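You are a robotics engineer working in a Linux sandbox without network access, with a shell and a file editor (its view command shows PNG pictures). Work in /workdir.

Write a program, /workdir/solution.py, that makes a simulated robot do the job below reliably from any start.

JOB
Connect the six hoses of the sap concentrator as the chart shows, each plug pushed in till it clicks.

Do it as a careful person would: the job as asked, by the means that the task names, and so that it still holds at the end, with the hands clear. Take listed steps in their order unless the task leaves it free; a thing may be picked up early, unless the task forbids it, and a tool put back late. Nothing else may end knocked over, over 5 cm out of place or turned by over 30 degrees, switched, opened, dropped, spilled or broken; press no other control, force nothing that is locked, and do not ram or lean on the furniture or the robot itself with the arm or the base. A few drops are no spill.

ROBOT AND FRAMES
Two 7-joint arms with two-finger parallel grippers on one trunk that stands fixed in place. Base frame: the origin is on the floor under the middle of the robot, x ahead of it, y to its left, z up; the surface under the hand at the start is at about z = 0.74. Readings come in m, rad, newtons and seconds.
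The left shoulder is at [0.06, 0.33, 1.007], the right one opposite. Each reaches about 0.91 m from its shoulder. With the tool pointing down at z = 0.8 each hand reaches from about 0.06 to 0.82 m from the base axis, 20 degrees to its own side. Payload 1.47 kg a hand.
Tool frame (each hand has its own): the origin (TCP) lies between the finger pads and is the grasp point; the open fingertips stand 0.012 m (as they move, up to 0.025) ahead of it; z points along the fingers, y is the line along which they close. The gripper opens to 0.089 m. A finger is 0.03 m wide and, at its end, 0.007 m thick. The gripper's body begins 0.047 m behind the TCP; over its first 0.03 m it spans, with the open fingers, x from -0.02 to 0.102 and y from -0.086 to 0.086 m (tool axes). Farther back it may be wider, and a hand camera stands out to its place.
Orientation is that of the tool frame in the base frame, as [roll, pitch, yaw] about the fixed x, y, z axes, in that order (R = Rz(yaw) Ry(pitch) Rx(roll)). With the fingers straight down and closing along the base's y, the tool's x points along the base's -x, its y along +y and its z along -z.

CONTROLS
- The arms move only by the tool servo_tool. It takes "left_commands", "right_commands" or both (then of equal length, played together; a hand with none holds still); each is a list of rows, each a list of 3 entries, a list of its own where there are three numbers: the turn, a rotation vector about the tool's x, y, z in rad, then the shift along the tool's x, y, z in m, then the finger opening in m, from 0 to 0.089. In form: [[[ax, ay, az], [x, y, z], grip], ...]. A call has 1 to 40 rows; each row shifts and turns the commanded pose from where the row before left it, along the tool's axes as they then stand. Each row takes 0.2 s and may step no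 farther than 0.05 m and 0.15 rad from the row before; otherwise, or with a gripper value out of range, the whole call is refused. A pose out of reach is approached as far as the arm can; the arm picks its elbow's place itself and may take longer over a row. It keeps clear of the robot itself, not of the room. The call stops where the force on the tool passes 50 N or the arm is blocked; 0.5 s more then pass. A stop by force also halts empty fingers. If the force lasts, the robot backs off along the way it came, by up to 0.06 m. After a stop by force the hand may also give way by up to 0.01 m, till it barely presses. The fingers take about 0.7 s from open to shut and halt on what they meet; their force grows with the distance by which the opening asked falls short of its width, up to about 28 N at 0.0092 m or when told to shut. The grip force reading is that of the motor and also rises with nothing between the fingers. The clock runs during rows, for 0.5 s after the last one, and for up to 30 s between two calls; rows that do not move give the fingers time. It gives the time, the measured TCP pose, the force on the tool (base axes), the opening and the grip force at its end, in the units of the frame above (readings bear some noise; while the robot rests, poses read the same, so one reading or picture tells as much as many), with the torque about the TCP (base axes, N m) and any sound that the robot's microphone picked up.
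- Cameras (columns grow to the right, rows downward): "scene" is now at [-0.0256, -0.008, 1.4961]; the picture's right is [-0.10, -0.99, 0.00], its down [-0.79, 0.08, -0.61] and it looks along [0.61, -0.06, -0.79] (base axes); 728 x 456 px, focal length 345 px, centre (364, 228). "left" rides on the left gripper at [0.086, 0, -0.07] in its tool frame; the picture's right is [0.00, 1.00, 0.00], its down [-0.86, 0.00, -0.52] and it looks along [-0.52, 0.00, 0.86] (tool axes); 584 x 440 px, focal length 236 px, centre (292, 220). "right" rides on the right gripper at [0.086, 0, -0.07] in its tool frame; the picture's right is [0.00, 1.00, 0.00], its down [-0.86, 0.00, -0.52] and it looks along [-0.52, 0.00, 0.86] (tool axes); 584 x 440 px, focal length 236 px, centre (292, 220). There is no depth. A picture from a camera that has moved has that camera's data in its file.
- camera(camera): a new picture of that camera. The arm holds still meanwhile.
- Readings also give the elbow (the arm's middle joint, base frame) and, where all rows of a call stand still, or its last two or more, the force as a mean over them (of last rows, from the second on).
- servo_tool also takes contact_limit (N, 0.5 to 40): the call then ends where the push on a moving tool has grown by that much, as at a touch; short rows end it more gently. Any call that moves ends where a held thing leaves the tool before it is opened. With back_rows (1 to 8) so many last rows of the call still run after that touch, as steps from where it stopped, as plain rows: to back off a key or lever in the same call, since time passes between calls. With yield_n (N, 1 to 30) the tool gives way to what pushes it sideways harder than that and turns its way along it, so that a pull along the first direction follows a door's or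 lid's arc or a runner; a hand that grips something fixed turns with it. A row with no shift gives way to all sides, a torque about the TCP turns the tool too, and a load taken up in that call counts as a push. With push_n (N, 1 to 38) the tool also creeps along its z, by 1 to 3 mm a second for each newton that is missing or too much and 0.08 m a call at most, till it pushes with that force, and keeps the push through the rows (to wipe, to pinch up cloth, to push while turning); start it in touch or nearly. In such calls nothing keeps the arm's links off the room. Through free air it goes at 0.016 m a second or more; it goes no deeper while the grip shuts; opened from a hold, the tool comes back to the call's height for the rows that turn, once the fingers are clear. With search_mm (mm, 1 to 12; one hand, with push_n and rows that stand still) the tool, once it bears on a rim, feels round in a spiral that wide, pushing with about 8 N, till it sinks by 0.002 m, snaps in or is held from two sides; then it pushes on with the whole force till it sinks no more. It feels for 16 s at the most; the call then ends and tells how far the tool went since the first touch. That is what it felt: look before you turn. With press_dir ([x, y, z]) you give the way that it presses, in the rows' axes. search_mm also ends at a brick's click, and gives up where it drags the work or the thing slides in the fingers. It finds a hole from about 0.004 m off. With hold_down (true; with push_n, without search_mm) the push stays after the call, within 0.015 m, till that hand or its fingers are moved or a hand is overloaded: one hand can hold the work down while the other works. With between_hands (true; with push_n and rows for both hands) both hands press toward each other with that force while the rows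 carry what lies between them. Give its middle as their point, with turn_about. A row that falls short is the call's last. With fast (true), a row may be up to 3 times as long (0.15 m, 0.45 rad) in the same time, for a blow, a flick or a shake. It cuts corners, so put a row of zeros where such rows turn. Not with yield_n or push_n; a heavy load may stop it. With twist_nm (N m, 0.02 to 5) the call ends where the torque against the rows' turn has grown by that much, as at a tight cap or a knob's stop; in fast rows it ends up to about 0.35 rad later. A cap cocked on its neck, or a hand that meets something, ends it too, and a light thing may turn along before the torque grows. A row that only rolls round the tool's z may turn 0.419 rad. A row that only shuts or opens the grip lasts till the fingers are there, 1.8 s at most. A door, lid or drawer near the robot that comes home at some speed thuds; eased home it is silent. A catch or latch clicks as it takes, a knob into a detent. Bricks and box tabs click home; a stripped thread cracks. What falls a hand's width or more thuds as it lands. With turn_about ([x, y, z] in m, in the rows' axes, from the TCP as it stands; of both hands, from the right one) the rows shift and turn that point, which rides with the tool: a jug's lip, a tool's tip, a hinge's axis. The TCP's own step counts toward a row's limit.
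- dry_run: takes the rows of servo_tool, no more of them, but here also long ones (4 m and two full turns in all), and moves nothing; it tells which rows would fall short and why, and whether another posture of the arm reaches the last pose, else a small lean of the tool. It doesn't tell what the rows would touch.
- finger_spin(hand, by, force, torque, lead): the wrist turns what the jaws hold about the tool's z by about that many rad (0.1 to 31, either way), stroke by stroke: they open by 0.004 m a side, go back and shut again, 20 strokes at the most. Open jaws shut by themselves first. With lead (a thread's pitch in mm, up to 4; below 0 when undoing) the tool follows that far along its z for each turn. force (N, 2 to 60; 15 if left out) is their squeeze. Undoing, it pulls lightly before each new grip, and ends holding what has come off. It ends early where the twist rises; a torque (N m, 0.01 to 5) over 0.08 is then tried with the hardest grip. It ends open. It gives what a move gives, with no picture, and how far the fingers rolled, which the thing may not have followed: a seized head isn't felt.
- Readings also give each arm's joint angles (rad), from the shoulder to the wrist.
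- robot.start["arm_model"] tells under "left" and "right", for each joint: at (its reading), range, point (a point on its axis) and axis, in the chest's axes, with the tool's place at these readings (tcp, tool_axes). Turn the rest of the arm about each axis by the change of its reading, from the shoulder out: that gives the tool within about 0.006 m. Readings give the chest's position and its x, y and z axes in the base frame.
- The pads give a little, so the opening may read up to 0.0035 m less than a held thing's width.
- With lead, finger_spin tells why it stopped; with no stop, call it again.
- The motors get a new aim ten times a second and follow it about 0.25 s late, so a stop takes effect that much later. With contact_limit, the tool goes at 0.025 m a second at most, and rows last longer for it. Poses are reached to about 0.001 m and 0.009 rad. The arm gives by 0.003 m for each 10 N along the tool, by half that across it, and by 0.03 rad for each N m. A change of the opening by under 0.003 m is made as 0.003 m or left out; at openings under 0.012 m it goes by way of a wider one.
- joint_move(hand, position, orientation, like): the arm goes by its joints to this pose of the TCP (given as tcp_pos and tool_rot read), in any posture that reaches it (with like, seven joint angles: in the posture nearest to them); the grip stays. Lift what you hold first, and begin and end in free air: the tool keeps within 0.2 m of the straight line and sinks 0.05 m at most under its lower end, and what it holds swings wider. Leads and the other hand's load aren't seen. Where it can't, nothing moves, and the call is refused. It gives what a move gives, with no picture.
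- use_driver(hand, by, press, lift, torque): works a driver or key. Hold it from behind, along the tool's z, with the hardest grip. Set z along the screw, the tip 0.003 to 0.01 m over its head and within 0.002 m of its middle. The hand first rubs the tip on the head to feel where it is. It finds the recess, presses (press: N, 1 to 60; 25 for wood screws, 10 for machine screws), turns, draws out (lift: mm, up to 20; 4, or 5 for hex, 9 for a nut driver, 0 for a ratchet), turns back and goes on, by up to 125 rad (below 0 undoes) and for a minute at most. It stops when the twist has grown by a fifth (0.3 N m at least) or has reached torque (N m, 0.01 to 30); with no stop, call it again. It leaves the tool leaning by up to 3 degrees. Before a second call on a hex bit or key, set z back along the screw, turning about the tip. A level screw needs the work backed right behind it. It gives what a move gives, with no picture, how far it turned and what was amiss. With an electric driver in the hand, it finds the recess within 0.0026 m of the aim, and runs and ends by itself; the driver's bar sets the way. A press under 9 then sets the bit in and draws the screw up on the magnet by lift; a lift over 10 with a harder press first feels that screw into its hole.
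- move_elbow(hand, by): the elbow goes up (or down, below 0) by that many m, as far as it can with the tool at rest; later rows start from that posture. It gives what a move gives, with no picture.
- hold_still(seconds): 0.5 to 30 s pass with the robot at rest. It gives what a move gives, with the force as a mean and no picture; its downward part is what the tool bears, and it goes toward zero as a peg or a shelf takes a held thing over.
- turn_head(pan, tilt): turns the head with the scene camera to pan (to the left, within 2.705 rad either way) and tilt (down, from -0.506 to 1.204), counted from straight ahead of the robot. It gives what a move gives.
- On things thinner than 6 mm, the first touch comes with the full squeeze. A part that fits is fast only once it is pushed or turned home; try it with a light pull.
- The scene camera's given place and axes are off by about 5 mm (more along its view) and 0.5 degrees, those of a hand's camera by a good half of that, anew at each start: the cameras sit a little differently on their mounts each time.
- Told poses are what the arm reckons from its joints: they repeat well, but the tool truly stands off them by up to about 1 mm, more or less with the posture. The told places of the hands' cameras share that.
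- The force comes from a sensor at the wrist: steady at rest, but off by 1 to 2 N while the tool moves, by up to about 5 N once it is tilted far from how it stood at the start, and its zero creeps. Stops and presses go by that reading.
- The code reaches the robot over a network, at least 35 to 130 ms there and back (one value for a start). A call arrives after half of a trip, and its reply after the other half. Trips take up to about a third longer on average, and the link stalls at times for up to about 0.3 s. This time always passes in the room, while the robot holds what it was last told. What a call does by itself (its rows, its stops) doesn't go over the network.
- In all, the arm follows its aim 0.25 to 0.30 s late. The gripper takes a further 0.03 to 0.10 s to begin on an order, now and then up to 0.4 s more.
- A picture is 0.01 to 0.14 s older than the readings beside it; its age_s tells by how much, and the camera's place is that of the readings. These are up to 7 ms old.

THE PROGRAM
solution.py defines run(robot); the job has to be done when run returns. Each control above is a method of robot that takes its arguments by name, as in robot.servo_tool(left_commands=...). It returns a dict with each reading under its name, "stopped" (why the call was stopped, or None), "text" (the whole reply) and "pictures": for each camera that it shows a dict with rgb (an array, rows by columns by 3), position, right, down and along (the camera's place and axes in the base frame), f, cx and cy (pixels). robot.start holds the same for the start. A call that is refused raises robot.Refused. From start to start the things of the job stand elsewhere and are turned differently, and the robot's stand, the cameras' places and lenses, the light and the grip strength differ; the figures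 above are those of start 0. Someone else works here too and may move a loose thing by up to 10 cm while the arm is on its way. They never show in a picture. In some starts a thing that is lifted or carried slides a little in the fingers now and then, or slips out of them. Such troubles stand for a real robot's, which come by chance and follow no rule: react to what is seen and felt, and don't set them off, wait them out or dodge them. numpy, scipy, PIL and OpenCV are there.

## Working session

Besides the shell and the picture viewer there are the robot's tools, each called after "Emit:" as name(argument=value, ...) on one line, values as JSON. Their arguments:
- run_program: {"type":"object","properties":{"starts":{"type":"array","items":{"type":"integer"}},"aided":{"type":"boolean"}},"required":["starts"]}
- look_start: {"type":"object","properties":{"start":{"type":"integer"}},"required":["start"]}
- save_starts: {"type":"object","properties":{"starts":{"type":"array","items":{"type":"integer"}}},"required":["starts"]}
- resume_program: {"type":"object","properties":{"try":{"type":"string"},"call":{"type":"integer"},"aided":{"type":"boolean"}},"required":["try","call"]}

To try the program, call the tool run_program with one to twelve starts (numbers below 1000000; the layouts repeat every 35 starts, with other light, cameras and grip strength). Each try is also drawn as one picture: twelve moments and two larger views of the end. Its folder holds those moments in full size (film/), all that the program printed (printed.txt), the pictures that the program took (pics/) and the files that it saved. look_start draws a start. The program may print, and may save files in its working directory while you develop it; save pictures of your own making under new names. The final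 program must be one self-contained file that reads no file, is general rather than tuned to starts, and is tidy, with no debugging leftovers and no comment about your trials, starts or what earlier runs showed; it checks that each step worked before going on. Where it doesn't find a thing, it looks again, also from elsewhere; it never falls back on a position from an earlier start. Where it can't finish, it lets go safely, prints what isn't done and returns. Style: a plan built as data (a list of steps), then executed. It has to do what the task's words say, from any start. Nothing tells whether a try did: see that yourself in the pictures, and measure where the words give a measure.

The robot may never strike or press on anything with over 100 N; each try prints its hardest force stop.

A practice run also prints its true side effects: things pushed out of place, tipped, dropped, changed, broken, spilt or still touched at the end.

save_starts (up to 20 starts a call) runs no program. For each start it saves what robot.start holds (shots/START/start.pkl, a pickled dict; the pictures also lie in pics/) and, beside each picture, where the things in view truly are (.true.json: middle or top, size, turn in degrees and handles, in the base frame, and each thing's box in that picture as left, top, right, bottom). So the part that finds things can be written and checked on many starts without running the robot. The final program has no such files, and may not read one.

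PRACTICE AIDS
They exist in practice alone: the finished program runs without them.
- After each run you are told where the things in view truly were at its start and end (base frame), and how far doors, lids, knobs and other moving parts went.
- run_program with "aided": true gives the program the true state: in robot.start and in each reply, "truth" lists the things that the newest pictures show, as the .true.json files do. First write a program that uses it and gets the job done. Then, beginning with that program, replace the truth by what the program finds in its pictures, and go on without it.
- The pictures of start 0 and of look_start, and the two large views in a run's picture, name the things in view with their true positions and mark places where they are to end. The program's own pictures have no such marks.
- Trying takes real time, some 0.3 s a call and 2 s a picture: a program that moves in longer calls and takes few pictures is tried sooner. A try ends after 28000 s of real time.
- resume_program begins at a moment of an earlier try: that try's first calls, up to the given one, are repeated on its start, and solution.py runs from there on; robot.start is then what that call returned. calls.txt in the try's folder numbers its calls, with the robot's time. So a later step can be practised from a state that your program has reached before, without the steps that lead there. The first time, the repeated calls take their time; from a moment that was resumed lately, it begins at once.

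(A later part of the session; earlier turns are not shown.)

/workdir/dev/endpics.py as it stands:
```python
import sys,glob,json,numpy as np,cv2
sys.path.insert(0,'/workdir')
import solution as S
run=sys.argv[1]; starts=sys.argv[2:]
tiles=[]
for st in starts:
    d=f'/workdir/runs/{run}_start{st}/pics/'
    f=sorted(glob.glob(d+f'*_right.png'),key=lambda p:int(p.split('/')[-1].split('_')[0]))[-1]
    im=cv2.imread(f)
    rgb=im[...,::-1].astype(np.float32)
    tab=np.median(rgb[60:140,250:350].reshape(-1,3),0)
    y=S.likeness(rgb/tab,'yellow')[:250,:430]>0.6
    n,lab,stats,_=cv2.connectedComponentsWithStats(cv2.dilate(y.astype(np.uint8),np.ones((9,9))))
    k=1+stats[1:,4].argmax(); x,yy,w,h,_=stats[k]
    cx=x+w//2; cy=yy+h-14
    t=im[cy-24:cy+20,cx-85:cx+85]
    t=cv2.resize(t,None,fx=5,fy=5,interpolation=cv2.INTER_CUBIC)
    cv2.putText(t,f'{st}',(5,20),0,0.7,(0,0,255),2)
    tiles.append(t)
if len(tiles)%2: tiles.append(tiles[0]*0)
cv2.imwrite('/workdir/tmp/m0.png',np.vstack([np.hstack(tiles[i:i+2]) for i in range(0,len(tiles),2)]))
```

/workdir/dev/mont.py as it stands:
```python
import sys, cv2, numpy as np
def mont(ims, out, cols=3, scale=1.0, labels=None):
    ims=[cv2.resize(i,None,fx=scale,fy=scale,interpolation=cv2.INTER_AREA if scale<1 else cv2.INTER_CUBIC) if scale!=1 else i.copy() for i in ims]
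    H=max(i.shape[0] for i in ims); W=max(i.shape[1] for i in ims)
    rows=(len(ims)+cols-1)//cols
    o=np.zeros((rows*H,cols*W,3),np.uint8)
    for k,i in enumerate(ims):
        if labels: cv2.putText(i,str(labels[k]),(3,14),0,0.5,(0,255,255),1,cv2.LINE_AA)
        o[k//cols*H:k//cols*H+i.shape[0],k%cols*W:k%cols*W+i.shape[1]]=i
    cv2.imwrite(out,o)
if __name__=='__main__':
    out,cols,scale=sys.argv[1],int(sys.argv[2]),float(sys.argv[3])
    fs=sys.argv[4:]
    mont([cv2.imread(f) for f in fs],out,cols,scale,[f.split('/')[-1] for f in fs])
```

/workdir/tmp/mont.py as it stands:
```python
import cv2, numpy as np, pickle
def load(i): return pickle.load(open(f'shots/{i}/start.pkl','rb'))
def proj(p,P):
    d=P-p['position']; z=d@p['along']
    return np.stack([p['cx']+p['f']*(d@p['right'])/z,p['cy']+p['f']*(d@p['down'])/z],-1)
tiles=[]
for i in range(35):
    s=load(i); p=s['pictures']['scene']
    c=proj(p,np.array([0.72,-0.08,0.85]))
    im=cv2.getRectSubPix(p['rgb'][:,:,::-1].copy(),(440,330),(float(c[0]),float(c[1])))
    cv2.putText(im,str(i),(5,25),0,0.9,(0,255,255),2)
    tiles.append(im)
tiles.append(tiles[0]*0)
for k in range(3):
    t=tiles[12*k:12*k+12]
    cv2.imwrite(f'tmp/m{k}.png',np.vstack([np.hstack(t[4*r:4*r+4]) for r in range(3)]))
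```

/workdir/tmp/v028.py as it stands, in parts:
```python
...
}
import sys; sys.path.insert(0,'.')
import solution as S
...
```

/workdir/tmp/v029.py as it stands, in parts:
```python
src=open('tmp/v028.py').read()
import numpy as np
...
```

View /workdir/tmp/m0.png

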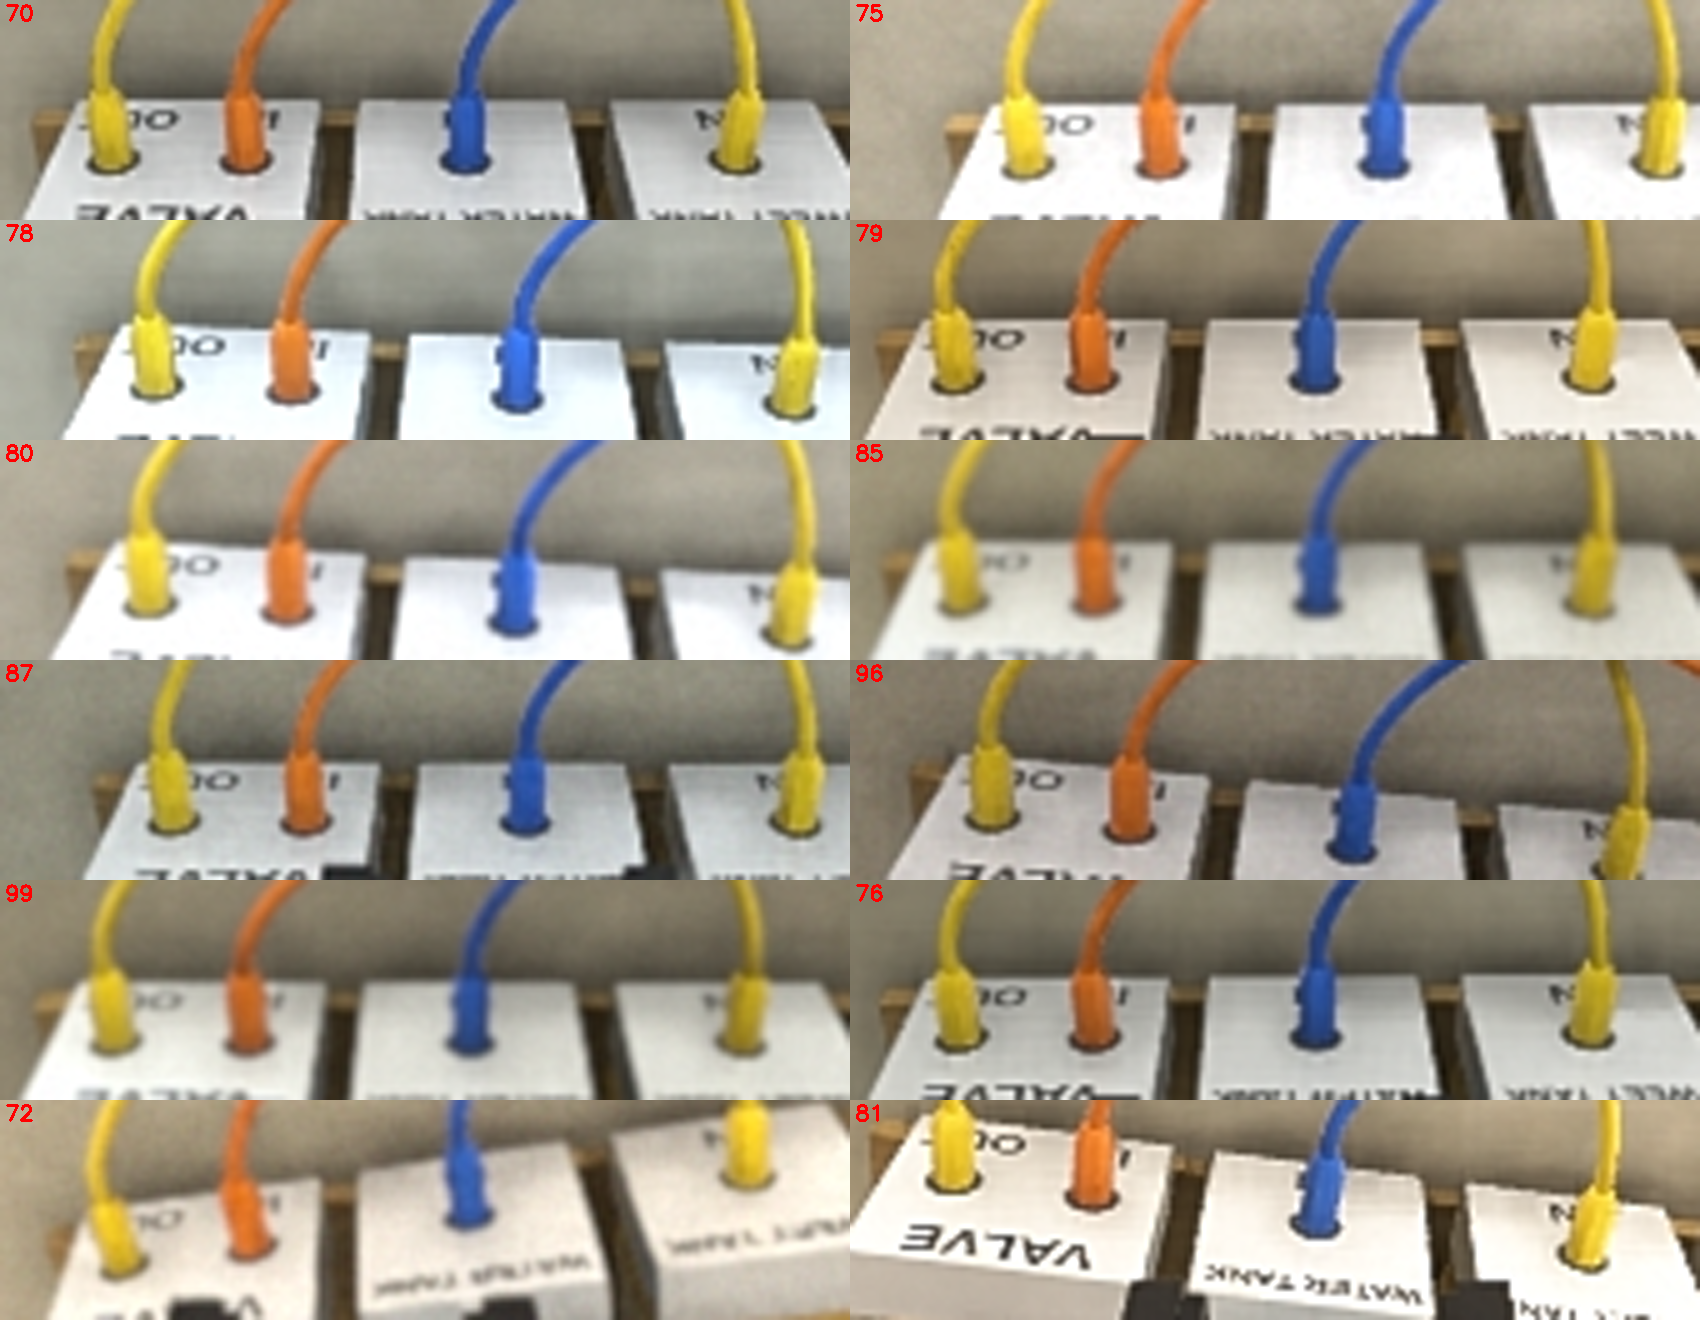

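```bash
cd /workdir/runs/029_start99/pics && python ../../../dev/mont.py /workdir/tmp/m0.png 3 1 403_left.png 408_left.png 422_left.png 427_left.png 438_left.png 443_left.png 461_left.png 466_left.png 489_left.png; sed -n 355,420p ../calls.txt | tr '\n' ';'
```

```text
355 837.0 s joint_move;356 838.5 s joint_move;357 838.5 s camera;358 838.6 s camera;359 841.6 s joint_move;360 845.0 s joint_move;361 847.0 s servo_tool;362 847.1 s camera;363 847.2 s dry_run;364 848.8 s servo_tool;365 849.6 s servo_tool;366 850.4 s servo_tool;367 853.0 s servo_tool;368 853.8 s servo_tool;369 855.0 s servo_tool;370 856.2 s servo_tool;371 862.9 s servo_tool;372 864.5 s servo_tool;373 868.1 s joint_move;374 869.8 s joint_move;375 869.9 s camera;376 869.9 s camera;377 872.1 s joint_move;378 875.7 s joint_move;379 877.7 s servo_tool;380 877.7 s camera;381 877.9 s dry_run;382 879.4 s servo_tool;383 882.3 s servo_tool;384 883.1 s servo_tool;385 884.2 s servo_tool;386 885.4 s servo_tool;387 892.2 s servo_tool;388 893.8 s servo_tool;389 897.4 s joint_move;390 899.7 s joint_move;391 899.8 s camera;392 899.8 s camera;393 902.0 s joint_move;394 905.5 s joint_move;395 907.5 s servo_tool;396 907.5 s camera;397 907.7 s dry_run;398 909.5 s servo_tool;399 910.2 s servo_tool;400 911.0 s servo_tool;401 913.8 s servo_tool;402 914.6 s servo_tool;403 915.8 s servo_tool;404 923.4 s servo_tool;405 925.0 s servo_tool;406 926.1 s servo_tool;407 927.3 s servo_tool;408 928.7 s servo_tool;409 934.8 s servo_tool;410 936.5 s servo_tool;411 939.8 s joint_move;412 941.4 s joint_move;413 941.5 s camera;414 941.6 s camera;415 944.5 s joint_move;416 946.8 s joint_move;417 948.7 s servo_tool;418 948.8 s camera;419 950.2 s servo_tool;420 950.3 s camera;
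```

View /workdir/tmp/m0.png

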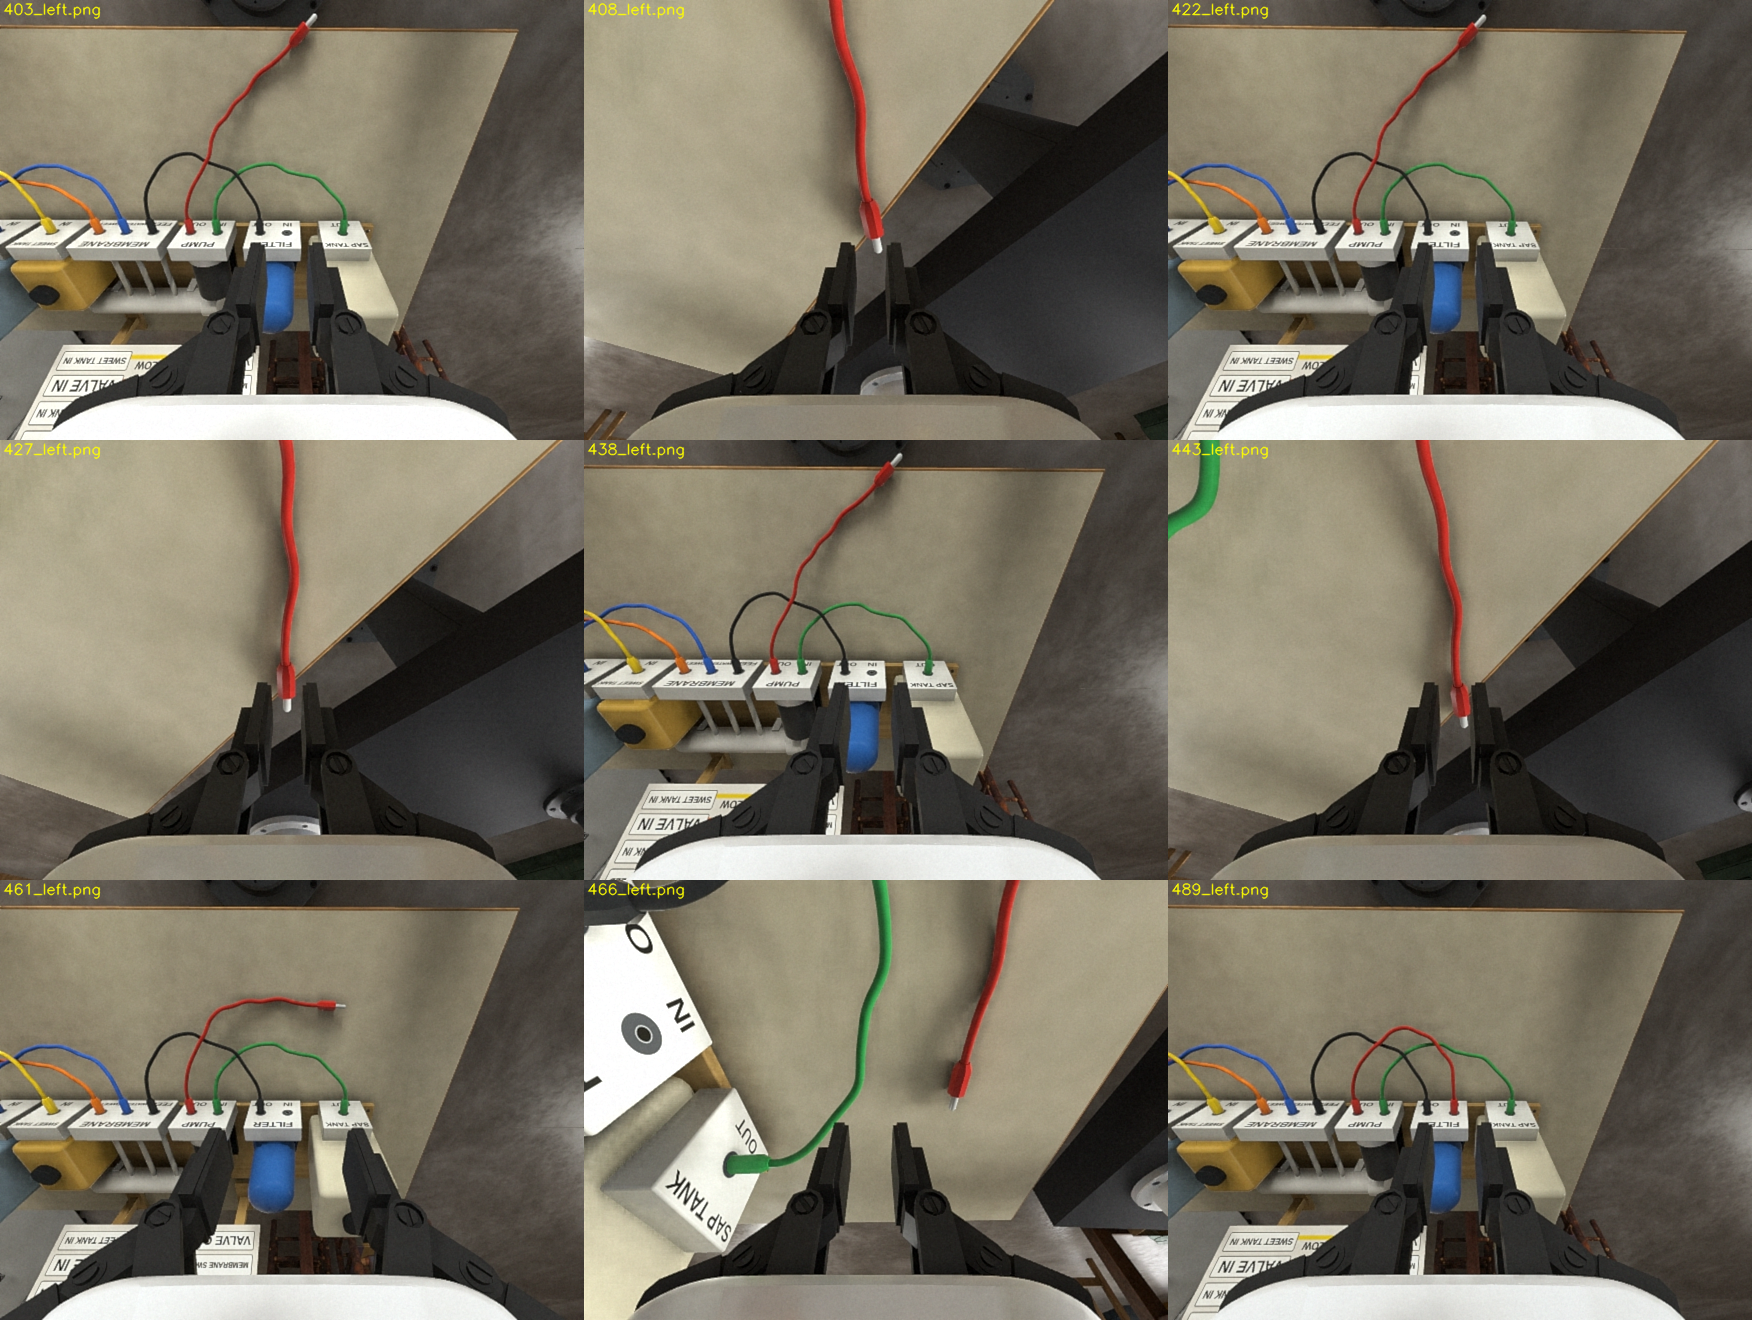

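Emit:
run_program(starts=[35001,70003,105007,140012,175013,210016,245020,280031,315032,350033,385034])

```text
start 35001: the program ran to its end; ended at 1015 s after 417 calls; force stops 0; side effects: none; picture: runs/030_start35001/film.png
truly, at the start (base frame, m): green hose middle [0.542, -0.002, 0.744]; green hose plug middle [0.564, 0.185, 0.747], turned -5.0 degrees; green hose plug middle [0.521, -0.189, 0.747], turned -6.0 degrees; red hose middle [0.539, -0.63, 0.744]; red hose plug middle [0.556, -0.443, 0.747], turned -7.0 degrees; red hose plug middle [0.536, -0.818, 0.747], turned 4.0 degrees; black hose middle [0.421, -0.083, 0.744]; black hose plug middle [0.417, 0.106, 0.747], turned 2.0 degrees; black hose plug middle [0.425, -0.271, 0.747], turned 2.0 degrees; blue hose middle [0.437, -0.533, 0.744]; blue hose plug middle [0.451, -0.346, 0.747], turned 0.0 degrees; blue hose plug middle [0.401, -0.716, 0.747], turned -16.0 degrees; orange hose middle [0.593, -0.157, 0.744]; orange hose plug middle [0.617, 0.03, 0.747], turned -5.0 degrees; orange hose plug middle [0.569, -0.344, 0.747], turned -5.0 degrees; yellow hose middle [0.486, -0.559, 0.744]
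truly, at the end (base frame, m): green hose middle [0.543, -0.069, 0.78]; green hose plug middle [0.64, 0.04, 0.796], turned -71.0 degrees; green hose plug middle [0.607, -0.192, 0.796], turned -136.0 degrees; red hose middle [0.523, -0.133, 0.783]; red hose plug middle [0.625, -0.064, 0.796], turned 68.0 degrees; red hose plug middle [0.6, -0.242, 0.796], turned -114.0 degrees; black hose middle [0.517, -0.205, 0.782]; black hose plug middle [0.591, -0.311, 0.796], turned 80.0 degrees; black hose plug middle [0.618, -0.113, 0.796], turned -133.0 degrees; blue hose middle [0.491, -0.465, 0.78]; blue hose plug middle [0.584, -0.361, 0.796], turned -14.0 degrees; blue hose plug middle [0.551, -0.598, 0.796], turned 95.0 degrees; orange hose middle [0.49, -0.537, 0.79]; orange hose plug middle [0.577, -0.41, 0.796], turned -15.0 degrees; orange hose plug middle [0.54, -0.681, 0.796], turned 158.0 degrees; yellow hose middle [0.47, -0.6, 0.782]
All six hoses are connected.

start 70003: the program ran to its end; ended at 1058 s after 459 calls; force stops 0; side effects: none; picture: runs/030_start70003/film.png
truly, at the start (base frame, m): green hose middle [0.418, -0.004, 0.744]; green hose plug middle [0.491, 0.17, 0.747], turned -23.0 degrees; green hose plug middle [0.349, -0.179, 0.747], turned -20.0 degrees; red hose middle [0.533, -0.47, 0.744]; red hose plug middle [0.525, -0.282, 0.747], turned 4.0 degrees; red hose plug middle [0.54, -0.659, 0.747], turned 4.0 degrees; black hose middle [0.485, 0.112, 0.744]; black hose plug middle [0.54, 0.293, 0.747], turned -13.0 degrees; black hose plug middle [0.429, -0.068, 0.747], turned -14.0 degrees; blue hose middle [0.408, -0.279, 0.744]; blue hose plug middle [0.479, -0.105, 0.747], turned -21.0 degrees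; blue hose plug middle [0.337, -0.454, 0.747], turned -21.0 degrees; orange hose middle [0.605, 0.157, 0.744]; orange hose plug middle [0.656, 0.338, 0.747], turned -13.0 degrees; orange hose plug middle [0.555, -0.025, 0.747], turned -13.0 degrees; yellow hose middle [0.496, -0.35, 0.744]
truly, at the end (base frame, m): green hose middle [0.588, 0.1, 0.783]; green hose plug middle [0.691, 0.205, 0.796], turned -23.0 degrees; green hose plug middle [0.647, -0.025, 0.796], turned -109.0 degrees; red hose middle [0.567, 0.037, 0.777]; red hose plug middle [0.638, -0.075, 0.796], turned 35.0 degrees; red hose plug middle [0.671, 0.102, 0.796], turned 84.0 degrees; black hose middle [0.555, -0.034, 0.784]; black hose plug middle [0.662, 0.053, 0.796], turned -68.0 degrees; black hose plug middle [0.625, -0.143, 0.796], turned -164.0 degrees; blue hose middle [0.515, -0.292, 0.787]; blue hose plug middle [0.57, -0.428, 0.796], turned 60.0 degrees; blue hose plug middle [0.616, -0.193, 0.796], turned -151.0 degrees; orange hose middle [0.514, -0.365, 0.784]; orange hose plug middle [0.557, -0.51, 0.796], turned -45.0 degrees; orange hose plug middle [0.607, -0.242, 0.796], turned -108.0 degrees; yellow hose middle [0.49, -0.426, 0.782]
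All six hoses are connected.

start 105007: the program ran to its end; ended at 838 s after 378 calls; force stops 0; side effects: none; picture: runs/030_start105007/film.png
truly, at the start (base frame, m): green hose middle [0.469, 0.048, 0.745]; green hose plug middle [0.404, 0.225, 0.747], turned 27.0 degrees; green hose plug middle [0.543, -0.124, 0.748], turned -46.0 degrees; red hose middle [0.519, -0.236, 0.746]; red hose plug middle [0.537, -0.05, 0.748], turned 82.0 degrees; red hose plug middle [0.502, -0.424, 0.747], turned -96.0 degrees; black hose middle [0.375, 0.134, 0.744]; black hose plug middle [0.335, 0.318, 0.747], turned 14.0 degrees; black hose plug middle [0.416, -0.05, 0.747], turned 13.0 degrees; blue hose middle [0.406, -0.337, 0.744]; blue hose plug middle [0.406, -0.149, 0.747], turned 2.0 degrees; blue hose plug middle [0.406, -0.526, 0.747], turned 1.0 degrees; orange hose middle [0.511, 0.136, 0.745]; orange hose plug middle [0.56, 0.318, 0.747], turned -12.0 degrees; orange hose plug middle [0.461, -0.045, 0.747], turned -106.0 degrees; yellow hose middle [0.519, -0.401, 0.744]
truly, at the end (base frame, m): green hose middle [0.511, 0.177, 0.781]; green hose plug middle [0.597, 0.068, 0.796], turned -68.0 degrees; green hose plug middle [0.584, 0.302, 0.796], turned -102.0 degrees; red hose middle [0.504, 0.11, 0.78]; red hose plug middle [0.599, 0.018, 0.796], turned 45.0 degrees; red hose plug middle [0.59, 0.198, 0.796], turned 105.0 degrees; black hose middle [0.51, 0.037, 0.783]; black hose plug middle [0.593, 0.148, 0.796], turned -23.0 degrees; black hose plug middle [0.604, -0.052, 0.796], turned -125.0 degrees; blue hose middle [0.533, -0.223, 0.785]; blue hose plug middle [0.62, -0.342, 0.796], turned -32.0 degrees;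 blue hose plug middle [0.607, -0.102, 0.796], turned -133.0 degrees; orange hose middle [0.548, -0.292, 0.793]; orange hose plug middle [0.609, -0.152, 0.796], turned 93.0 degrees; orange hose plug middle [0.624, -0.424, 0.796], turned 93.0 degrees; yellow hose middle [0.541, -0.358, 0.78]
All six hoses are connected.

start 140012: the program ran to its end; ended at 968 s after 437 calls; force stops 0; side effects: none; picture: runs/030_start140012/film.png
truly, at the start (base frame, m): green hose middle [0.301, 0.049, 0.744]; green hose plug middle [0.335, 0.233, 0.747], turned -5.0 degrees; green hose plug middle [0.267, -0.135, 0.747], turned -5.0 degrees; red hose middle [0.439, -0.296, 0.746]; red hose plug middle [0.401, -0.114, 0.747], turned 7.0 degrees; red hose plug middle [0.513, -0.469, 0.747], turned 3.0 degrees; black hose middle [0.285, 0.124, 0.747]; black hose plug middle [0.285, 0.312, 0.747], turned -1.0 degrees; black hose plug middle [0.321, -0.059, 0.747], turned -70.0 degrees; blue hose middle [0.303, -0.318, 0.744]; blue hose plug middle [0.319, -0.13, 0.747], turned -3.0 degrees; blue hose plug middle [0.289, -0.506, 0.747], turned -3.0 degrees; orange hose middle [0.471, 0.189, 0.744]; orange hose plug middle [0.506, 0.374, 0.747], turned -8.0 degrees; orange hose plug middle [0.436, 0.004, 0.747], turned -8.0 degrees; yellow hose middle [0.433, -0.405, 0.744]
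truly, at the end (base frame, m): green hose middle [0.446, 0.163, 0.786]; green hose plug middle [0.527, 0.286, 0.796], turned 55.0 degrees; green hose plug middle [0.528, 0.051, 0.796], turned -125.0 degrees; red hose middle [0.438, 0.097, 0.777]; red hose plug middle [0.527, 0.181, 0.796], turned 4.0 degrees; red hose plug middle [0.527, 0.001, 0.796], turned -110.0 degrees; black hose middle [0.44, 0.026, 0.78]; black hose plug middle [0.529, -0.069, 0.796], turned 89.0 degrees; black hose plug middle [0.528, 0.131, 0.796], turned -102.0 degrees; blue hose middle [0.451, -0.236, 0.783]; blue hose plug middle [0.529, -0.119, 0.796], turned -88.0 degrees; blue hose plug middle [0.531, -0.359, 0.796], turned -104.0 degrees; orange hose middle [0.461, -0.308, 0.79]; orange hose plug middle [0.53, -0.169, 0.796], turned -4.0 degrees; orange hose plug middle [0.532, -0.442, 0.796], turned -134.0 degrees; yellow hose middle [0.451, -0.372, 0.779]
orange hose: stopped in row 1 (right hand): the force on the tool changed by as much as was asked; the commanded pose now lies on the row's line, as far along as the tool got
black hose: the fingers did not meet the table where they should
All six hoses are connected.

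start 175013: the program ran to its end; ended at 954 s after 406 calls; force stops 0; side effects: none; picture: runs/030_start175013/film.png
truly, at the start (base frame, m): green hose middle [0.495, 0.058, 0.744]; green hose plug middle [0.512, 0.247, 0.747], turned -2.0 degrees; green hose plug middle [0.485, -0.13, 0.747], turned 1.0 degrees; red hose middle [0.442, -0.47, 0.744]; red hose plug middle [0.404, -0.285, 0.747], turned 14.0 degrees; red hose plug middle [0.481, -0.655, 0.747], turned 13.0 degrees; black hose middle [0.295, 0.107, 0.744]; black hose plug middle [0.287, 0.296, 0.747], turned 4.0 degrees; black hose plug middle [0.304, -0.081, 0.747], turned 4.0 degrees; blue hose middle [0.352, -0.545, 0.744]; blue hose plug middle [0.317, -0.362, 0.747], turned 3.0 degrees; blue hose plug middle [0.399, -0.727, 0.747], turned 10.0 degrees; orange hose middle [0.494, 0.112, 0.747]; orange hose plug middle [0.556, 0.28, 0.747], turned 0.0 degrees; orange hose plug middle [0.36, -0.011, 0.747], turned -67.0 degrees; yellow hose middle [0.367, -0.476, 0.746]
truly, at the end (base frame, m): green hose middle [0.458, 0.072, 0.782]; green hose plug middle [0.544, 0.189, 0.796], turned 9.0 degrees; green hose plug middle [0.535, -0.045, 0.796], turned -94.0 degrees; red hose middle [0.448, 0.005, 0.776]; red hose plug middle [0.54, 0.085, 0.796], turned 71.0 degrees; red hose plug middle [0.533, -0.095, 0.796], turned -140.0 degrees; black hose middle [0.446, -0.067, 0.783]; black hose plug middle [0.538, 0.035, 0.796], turned 3.0 degrees; black hose plug middle [0.531, -0.165, 0.796], turned -167.0 degrees; blue hose middle [0.444, -0.328, 0.786]; blue hose plug middle [0.52, -0.455, 0.796], turned 21.0 degrees; blue hose plug middle [0.529, -0.215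, 0.796], turned -98.0 degrees; orange hose middle [0.454, -0.401, 0.783]; orange hose plug middle [0.516, -0.538, 0.796], turned -24.0 degrees; orange hose plug middle [0.527, -0.265, 0.796], turned -153.0 degrees; yellow hose middle [0.438, -0.464, 0.782]
All six hoses are connected.

start 210016: the program ran to its end; ended at 959 s after 390 calls; force stops 0; side effects: none; picture: runs/030_start210016/film.png
truly, at the start (base frame, m): green hose middle [0.426, 0.157, 0.747]; green hose plug middle [0.36, 0.324, 0.747], turned -51.0 degrees; green hose plug middle [0.436, -0.029, 0.747], turned -3.0 degrees; red hose middle [0.639, -0.369, 0.744]; red hose plug middle [0.625, -0.181, 0.747], turned 6.0 degrees; red hose plug middle [0.654, -0.557, 0.747], turned 6.0 degrees; black hose middle [0.46, 0.228, 0.747]; black hose plug middle [0.49, 0.41, 0.747], turned -18.0 degrees; black hose plug middle [0.501, 0.053, 0.747], turned -61.0 degrees; blue hose middle [0.534, -0.392, 0.744]; blue hose plug middle [0.553, -0.204, 0.747], turned -4.0 degrees; blue hose plug middle [0.514, -0.579, 0.747], turned -5.0 degrees; orange hose middle [0.567, 0.156, 0.744]; orange hose plug middle [0.545, 0.344, 0.747], turned 9.0 degrees; orange hose plug middle [0.589, -0.031, 0.747], turned 9.0 degrees; yellow hose middle [0.518, -0.301, 0.744]
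truly, at the end (base frame, m): green hose middle [0.531, 0.206, 0.784]; green hose plug middle [0.622, 0.1, 0.796], turned -73.0 degrees; green hose plug middle [0.6, 0.334, 0.796], turned 96.0 degrees; red hose middle [0.528, 0.139, 0.777]; red hose plug middle [0.61, 0.23, 0.796], turned 16.0 degrees; red hose plug middle [0.626, 0.05, 0.796], turned -110.0 degrees; black hose middle [0.535, 0.067, 0.783]; black hose plug middle [0.614, 0.18, 0.796], turned -15.0 degrees; black hose plug middle [0.632, -0.019, 0.796], turned -95.0 degrees; blue hose middle [0.57, -0.193, 0.78]; blue hose plug middle [0.659, -0.308, 0.796], turned 8.0 degrees; blue hose plug middle [0.637, -0.069, 0.796], turned -96.0 degrees; orange hose middle [0.586, -0.263, 0.787]; orange hose plug middle [0.667, -0.391, 0.796], turned -7.0 degrees; orange hose plug middle [0.642, -0.119, 0.796], turned -127.0 degrees; yellow hose middle [0.58, -0.325, 0.784]
All six hoses are connected.

start 245020: the program ran to its end; ended at 1102 s after 461 calls; force stops 0; side effects: none; picture: runs/030_start245020/film.png
truly, at the start (base frame, m): green hose middle [0.569, 0.047, 0.744]; green hose plug middle [0.618, 0.23, 0.747], turned -15.0 degrees; green hose plug middle [0.521, -0.135, 0.747], turned -15.0 degrees; red hose middle [0.528, -0.258, 0.744]; red hose plug middle [0.556, -0.072, 0.747], turned -6.0 degrees; red hose plug middle [0.501, -0.445, 0.747], turned -7.0 degrees; black hose middle [0.579, 0.224, 0.746]; black hose plug middle [0.621, 0.408, 0.747], turned -16.0 degrees; black hose plug middle [0.536, 0.041, 0.747], turned -104.0 degrees; blue hose middle [0.322, -0.346, 0.744]; blue hose plug middle [0.341, -0.158, 0.747], turned -4.0 degrees; blue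 hose plug middle [0.303, -0.534, 0.747], turned -4.0 degrees; orange hose middle [0.556, 0.131, 0.744]; orange hose plug middle [0.635, 0.302, 0.747], turned -28.0 degrees; orange hose plug middle [0.477, -0.04, 0.747], turned -27.0 degrees; yellow hose middle [0.365, -0.255, 0.744]
truly, at the end (base frame, m): green hose middle [0.579, 0.17, 0.781]; green hose plug middle [0.684, 0.269, 0.796], turned 77.0 degrees; green hose plug middle [0.632, 0.04, 0.796], turned 77.0 degrees; red hose middle [0.554, 0.107, 0.781]; red hose plug middle [0.661, 0.167, 0.796], turned 3.0 degrees; red hose plug middle [0.621, -0.008, 0.796], turned -121.0 degrees; black hose middle [0.54, 0.036, 0.785]; black hose plug middle [0.605, -0.077, 0.796], turned -50.0 degrees; black hose plug middle [0.65, 0.118, 0.796], turned 79.0 degrees; blue hose middle [0.493, -0.22, 0.778]; blue hose plug middle [0.541, -0.359, 0.796], turned 16.0 degrees; blue hose plug middle [0.594, -0.125, 0.796], turned -113.0 degrees; orange hose middle [0.486, -0.293, 0.786]; orange hose plug middle [0.583, -0.174, 0.796], turned 53.0 degrees; orange hose plug middle [0.522, -0.44, 0.796], turned 127.0 degrees; yellow hose middle [0.46, -0.352, 0.782]
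orange hose: the fingers did not meet the table where they should
All six hoses are connected.

start 280031: the program ran to its end; ended at 1004 s after 406 calls; force stops 0; side effects: none; picture: runs/030_start280031/film.png
truly, at the start (base frame, m): green hose middle [0.51, 0.042, 0.744]; green hose plug middle [0.483, 0.229, 0.747], turned 9.0 degrees; green hose plug middle [0.537, -0.145, 0.747], turned 9.0 degrees; red hose middle [0.487, -0.355, 0.744]; red hose plug middle [0.489, -0.167, 0.747], turned 1.0 degrees; red hose plug middle [0.486, -0.544, 0.747], turned 1.0 degrees; black hose middle [0.352, 0.1, 0.744]; black hose plug middle [0.372, 0.288, 0.747], turned -5.0 degrees; black hose plug middle [0.333, -0.087, 0.747], turned -5.0 degrees; blue hose middle [0.36, -0.352, 0.744]; blue hose plug middle [0.368, -0.164, 0.747], turned -1.0 degrees; blue hose plug middle [0.353, -0.54, 0.747], turned -1.0 degrees; orange hose middle [0.614, 0.104, 0.744]; orange hose plug middle [0.632, 0.292, 0.747], turned -3.0 degrees; orange hose plug middle [0.597, -0.083, 0.747], turned -3.0 degrees; yellow hose middle [0.536, -0.407, 0.744]
truly, at the end (base frame, m): green hose middle [0.547, 0.154, 0.78]; green hose plug middle [0.636, 0.269, 0.796], turned 2.0 degrees; green hose plug middle [0.619, 0.034, 0.796], turned -96.0 degrees; red hose middle [0.532, 0.087, 0.778]; red hose plug middle [0.615, -0.016, 0.796], turned 65.0 degrees; red hose plug middle [0.628, 0.164, 0.796], turned 90.0 degrees; black hose middle [0.529, 0.016, 0.781]; black hose plug middle [0.625, 0.114, 0.796], turned 16.0 degrees; black hose plug middle [0.61, -0.086, 0.796], turned -97.0 degrees; blue hose middle [0.519, -0.246, 0.784]; blue hose plug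 middle [0.589, -0.375, 0.796], turned -8.0 degrees; blue hose plug middle [0.607, -0.135, 0.796], turned -113.0 degrees; orange hose middle [0.523, -0.318, 0.79]; orange hose plug middle [0.583, -0.457, 0.796], turned -10.0 degrees; orange hose plug middle [0.603, -0.185, 0.796], turned -150.0 degrees; yellow hose middle [0.51, -0.38, 0.777]
All six hoses are connected.

start 315032: the program ran to its end; ended at 852 s after 369 calls; force stops 0; side effects: none; picture: runs/030_start315032/film.png
truly, at the start (base frame, m): green hose middle [0.542, 0.166, 0.744]; green hose plug middle [0.466, 0.339, 0.747], turned 25.0 degrees; green hose plug middle [0.623, -0.004, 0.747], turned 25.0 degrees; red hose middle [0.567, -0.196, 0.744]; red hose plug middle [0.582, -0.008, 0.747], turned -1.0 degrees; red hose plug middle [0.571, -0.384, 0.747], turned 11.0 degrees; black hose middle [0.409, 0.203, 0.744]; black hose plug middle [0.421, 0.391, 0.747], turned -2.0 degrees; black hose plug middle [0.397, 0.015, 0.747], turned -3.0 degrees; blue hose middle [0.534, -0.408, 0.744]; blue hose plug middle [0.45, -0.239, 0.747], turned 34.0 degrees; blue hose plug middle [0.596, -0.584, 0.747], turned 12.0 degrees; orange hose middle [0.58, 0.242, 0.746]; orange hose plug middle [0.633, 0.423, 0.747], turned -4.0 degrees; orange hose plug middle [0.524, 0.063, 0.747], turned -104.0 degrees; yellow hose middle [0.521, -0.329, 0.747]
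truly, at the end (base frame, m): green hose middle [0.56, 0.172, 0.781]; green hose plug middle [0.651, 0.067, 0.796], turned -28.0 degrees; green hose plug middle [0.629, 0.301, 0.796], turned 96.0 degrees; red hose middle [0.556, 0.105, 0.78]; red hose plug middle [0.639, 0.196, 0.796], turned -39.0 degrees; red hose plug middle [0.655, 0.017, 0.796], turned -123.0 degrees; black hose middle [0.565, 0.033, 0.783]; black hose plug middle [0.643, 0.146, 0.796], turned -20.0 degrees; black hose plug middle [0.662, -0.053, 0.796], turned -106.0 degrees; blue hose middle [0.597, -0.226, 0.787]; blue hose plug middle [0.689, -0.342, 0.796], turned 21.0 degrees; blue hose plug middle [0.666, -0.103, 0.796], turned -93.0 degrees; orange hose middle [0.616, -0.297, 0.783]; orange hose plug middle [0.696, -0.424, 0.796], turned 9.0 degrees; orange hose plug middle [0.67, -0.153, 0.796], turned 178.0 degrees; yellow hose middle [0.609, -0.361, 0.782]
yellow hose: the fingers did not meet the table where they should
All six hoses are connected.

start 350033: the program ran to its end; ended at 875 s after 387 calls; force stops 0; side effects: none; picture: runs/030_start350033/film.png
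truly, at the start (base frame, m): green hose middle [0.397, 0.215, 0.744]; green hose plug middle [0.419, 0.402, 0.747], turned -6.0 degrees; green hose plug middle [0.375, 0.028, 0.747], turned -6.0 degrees; red hose middle [0.457, -0.353, 0.744]; red hose plug middle [0.439, -0.165, 0.747], turned 8.0 degrees; red hose plug middle [0.476, -0.541, 0.747], turned 7.0 degrees; black hose middle [0.324, 0.201, 0.744]; black hose plug middle [0.359, 0.386, 0.747], turned -10.0 degrees; black hose plug middle [0.288, 0.016, 0.747], turned -10.0 degrees; blue hose middle [0.368, -0.263, 0.744]; blue hose plug middle [0.438, -0.088, 0.747], turned -24.0 degrees; blue hose plug middle [0.299, -0.439, 0.747], turned -22.0 degrees; orange hose middle [0.532, 0.114, 0.744]; orange hose plug middle [0.547, 0.302, 0.747], turned -2.0 degrees; orange hose plug middle [0.519, -0.074, 0.747], turned -2.0 degrees; yellow hose middle [0.389, -0.333, 0.746]
truly, at the end (base frame, m): green hose middle [0.482, 0.193, 0.781]; green hose plug middle [0.572, 0.308, 0.796], turned -36.0 degrees; green hose plug middle [0.553, 0.074, 0.796], turned -96.0 degrees; red hose middle [0.467, 0.128, 0.779]; red hose plug middle [0.564, 0.203, 0.796], turned -5.0 degrees; red hose plug middle [0.549, 0.024, 0.796], turned -121.0 degrees; black hose middle [0.463, 0.056, 0.783]; black hose plug middle [0.56, 0.153, 0.796], turned -30.0 degrees; black hose plug middle [0.544, -0.046, 0.796], turned -142.0 degrees; blue hose middle [0.45, -0.206, 0.787]; blue hose plug middle [0.54, -0.096, 0.796], turned -92.0 degrees; blue hose plug middle [0.52, -0.335, 0.796], turned -131.0 degrees; orange hose middle [0.456, -0.277, 0.787]; orange hose plug middle [0.536, -0.146, 0.796], turned -81.0 degrees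; orange hose plug middle [0.514, -0.417, 0.796], turned -155.0 degrees; yellow hose middle [0.441, -0.339, 0.776]
red hose: the fingers did not meet the table where they should
All six hoses are connected.

start 385034: the program ran to its end; ended at 962 s after 421 calls; force stops 0; side effects: none; picture: runs/030_start385034/film.png
truly, at the start (base frame, m): green hose middle [0.487, 0.081, 0.746]; green hose plug middle [0.387, 0.24, 0.747], turned -31.0 degrees; green hose plug middle [0.569, -0.088, 0.747], turned 30.0 degrees; red hose middle [0.625, -0.418, 0.744]; red hose plug middle [0.584, -0.235, 0.747], turned 6.0 degrees; red hose plug middle [0.669, -0.6, 0.747], turned 17.0 degrees; black hose middle [0.455, 0.109, 0.744]; black hose plug middle [0.447, 0.297, 0.747], turned 2.0 degrees; black hose plug middle [0.465, -0.079, 0.747], turned 2.0 degrees; blue hose middle [0.519, -0.532, 0.744]; blue hose plug middle [0.549, -0.346, 0.747], turned -7.0 degrees; blue hose plug middle [0.489, -0.718, 0.747], turned -8.0 degrees; orange hose middle [0.583, 0.095, 0.744]; orange hose plug middle [0.557, 0.282, 0.747], turned 10.0 degrees; orange hose plug middle [0.61, -0.091, 0.747], turned 10.0 degrees; yellow hose middle [0.615, -0.554, 0.745]
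truly, at the end (base frame, m): green hose middle [0.524, 0.035, 0.78]; green hose plug middle [0.59, 0.164, 0.796], turned -45.0 degrees; green hose plug middle [0.615, -0.07, 0.796], turned -126.0 degrees; red hose middle [0.519, -0.035, 0.78]; red hose plug middle [0.621, -0.12, 0.796], turned 69.0 degrees; red hose plug middle [0.602, 0.059, 0.796], turned 97.0 degrees; black hose middle [0.53, -0.104, 0.78]; black hose plug middle [0.607, 0.01, 0.796], turned 48.0 degrees; black hose plug middle [0.628, -0.189, 0.796], turned 179.0 degrees; blue hose middle [0.566, -0.363, 0.786]; blue hose plug middle [0.633, -0.239, 0.796], turned -30.0 degrees; blue hose plug middle [0.659, -0.477, 0.796], turned 123.0 degrees; orange hose middle [0.584, -0.43, 0.796]; orange hose plug middle [0.667, -0.56, 0.796], turned -102.0 degrees; orange hose plug middle [0.639, -0.289, 0.796], turned -80.0 degrees; yellow hose middle [0.58, -0.498, 0.781]
All six hoses are connected.
```

```bash
cd /workdir && cat > tmp/v030.py <<'EOF'
src=open('tmp/v028.py').read()
import numpy as np
ends={
35001:dict(green=[(0.64,0.04),(0.607,-0.192)],red=[(0.625,-0.064),(0.6,-0.242)],black=[(0.591,-0.311),(0.618,-0.113)],blue=[(0.584,-0.361),(0.551,-0.598)],orange=[(0.577,-0.41),(0.54,-0.681)]),
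70003:dict(green=[(0.691,0.205),(0.647,-0.025)],red=[(0.638,-0.075),(0.671,0.102)],black=[(0.662,0.053),(0.625,-0.143)],blue=[(0.57,-0.428),(0.616,-0.193)],orange=[(0.557,-0.51),(0.607,-0.242)]),
105007:dict(green=[(0.597,0.068),(0.584,0.302)],red=[(0.599,0.018),(0.59,0.198)],black=[(0.593,0.148),(0.604,-0.052)],blue=[(0.62,-0.342),(0.607,-0.102)],orange=[(0.609,-0.152),(0.624,-0.424)]),
140012:dict(green=[(0.527,0.286),(0.528,0.051)],red=[(0.527,0.181),(0.527,0.001)],black=[(0.529,-0.069),(0.528,0.131)],blue=[(0.529,-0.119),(0.531,-0.359)],orange=[(0.53,-0.169),(0.532,-0.442)]),
175013:dict(green=[(0.544,0.189),(0.535,-0.045)],red=[(0.54,0.085),(0.533,-0.095)],black=[(0.538,0.035),(0.531,-0.165)],blue=[(0.52,-0.455),(0.529,-0.215)],orange=[(0.516,-0.538),(0.527,-0.265)]),
210016:dict(green=[(0.622,0.1),(0.6,0.334)],red=[(0.61,0.23),(0.626,0.05)],black=[(0.614,0.18),(0.632,-0.019)],blue=[(0.659,-0.308),(0.637,-0.069)],orange=[(0.667,-0.391),(0.642,-0.119)]),
245020:dict(green=[(0.684,0.269),(0.632,0.04)],red=[(0.661,0.167),(0.621,-0.008)],black=[(0.605,-0.077),(0.65,0.118)],blue=[(0.541,-0.359),(0.594,-0.125)],orange=[(0.583,-0.174),(0.522,-0.44)]),
280031:dict(green=[(0.636,0.269),(0.619,0.034)],red=[(0.615,-0.016),(0.628,0.164)],black=[(0.625,0.114),(0.61,-0.086)],blue=[(0.589,-0.375),(0.607,-0.135)],orange=[(0.583,-0.457),(0.603,-0.185)]),
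315032:dict(green=[(0.651,0.067),(0.629,0.301)],red=[(0.639,0.196),(0.655,0.017)],black=[(0.643,0.146),(0.662,-0.053)],blue=[(0.689,-0.342),(0.666,-0.103)],orange=[(0.696,-0.424),(0.67,-0.153)]),
350033:dict(green=[(0.572,0.308),(0.553,0.074)],red=[(0.564,0.203),(0.549,0.024)],black=[(0.56,0.153),(0.544,-0.046)],blue=[(0.54,-0.096),(0.52,-0.335)],orange=[(0.536,-0.146),(0.514,-0.417)]),
385034:dict(green=[(0.59,0.164),(0.615,-0.07)],red=[(0.621,-0.12),(0.602,0.059)],black=[(0.607,0.01),(0.628,-0.189)],blue=[(0.633,-0.239),(0.659,-0.477)],orange=[(0.667,-0.56),(0.639,-0.289)]),
}
exec(src[src.index('import sys;'):])
EOF
python tmp/v030.py; python dev/endpics.py 030 35001 70003 105007 140012 175013 210016 245020 280031 315032 350033 385034
for r in 028 029 030; do for d in runs/${r}_start*; do grep -v "All six" $d/printed.txt | cut -c1-90 | sed "s|^|${d#runs/} |"; cmp -s $d/solution.py solution.py || echo DIFF $d; done; done
```

```text
35001 scale 0.9995 depth spread mm [ 0.6 -0.3 -0.  -0.4 -0.2  0.2  0.1 -0.1 -0.1  0.4] along max 0.4
70003 scale 0.9994 depth spread mm [ 0.3 -0.3 -0.3  0.1 -0.  -0.1  0.3 -1.4  0.5  1. ] along max 0.6
105007 scale 1.0000 depth spread mm [-0.1 -0.1  0.1 -0.8  0.3  0.3  0.5  0.3 -0.2 -0.3] along max 0.5
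140012 scale 1.0000 depth spread mm [ 0.6 -0.1 -0.1 -1.4  0.5  0.1 -0.3 -0.   0.4  0.4] along max 0.0
175013 scale 1.0000 depth spread mm [ 0.  -0.1 -0.1 -0.3 -0.2  0.4  0.3  0.3  0.2 -0.5] along max 0.7
210016 scale 1.0002 depth spread mm [-0.1  0.4  0.4 -0.2 -0.2 -0.5 -0.1 -0.1  0.3  0.2] along max 0.4
245020 scale 0.9990 depth spread mm [-0.2  0.1  0.1  0.1  0.3 -0.2 -0.2  0.3  0.  -0.2] along max 0.5
280031 scale 1.0000 depth spread mm [-0.   0.1 -0.4 -0.2  0.3 -0.1  0.4 -0.1  0.1 -0.1] along max 0.6
315032 scale 1.0004 depth spread mm [ 0.   0.4  0.3 -0.2 -0.3  0.3 -0.3  0.6 -0.9  0. ] along max 0.5
350033 scale 0.9994 depth spread mm [-0.2 -0.4  0.2 -0.4  0.2  0.3  0.3 -0.5  0.3  0.1] along max 0.5
385034 scale 0.9996 depth spread mm [-0.5 -0.3  0.4  0.3  0.2 -0.  -0.3  0.4  0.4 -0.5] along max 0.4
028_start58 orange hose: the pin did not go into its socket
028_start62 yellow hose: stopped in row 1 (right hand): the force on the tool changed by as much as wa
028_start62 green hose: the fingers did not meet the table where they should
029_start99 red hose: the fingers closed on nothing or on something else
029_start99 red hose: the fingers closed on nothing or on something else
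030_start140012 orange hose: stopped in row 1 (right hand): the force on the tool changed by as much as wa
030_start140012 black hose: the fingers did not meet the table where they should
030_start245020 orange hose: the fingers did not meet the table where they should
030_start315032 yellow hose: the fingers did not meet the table where they should
030_start350033 red hose: the fingers did not meet the table where they should
```

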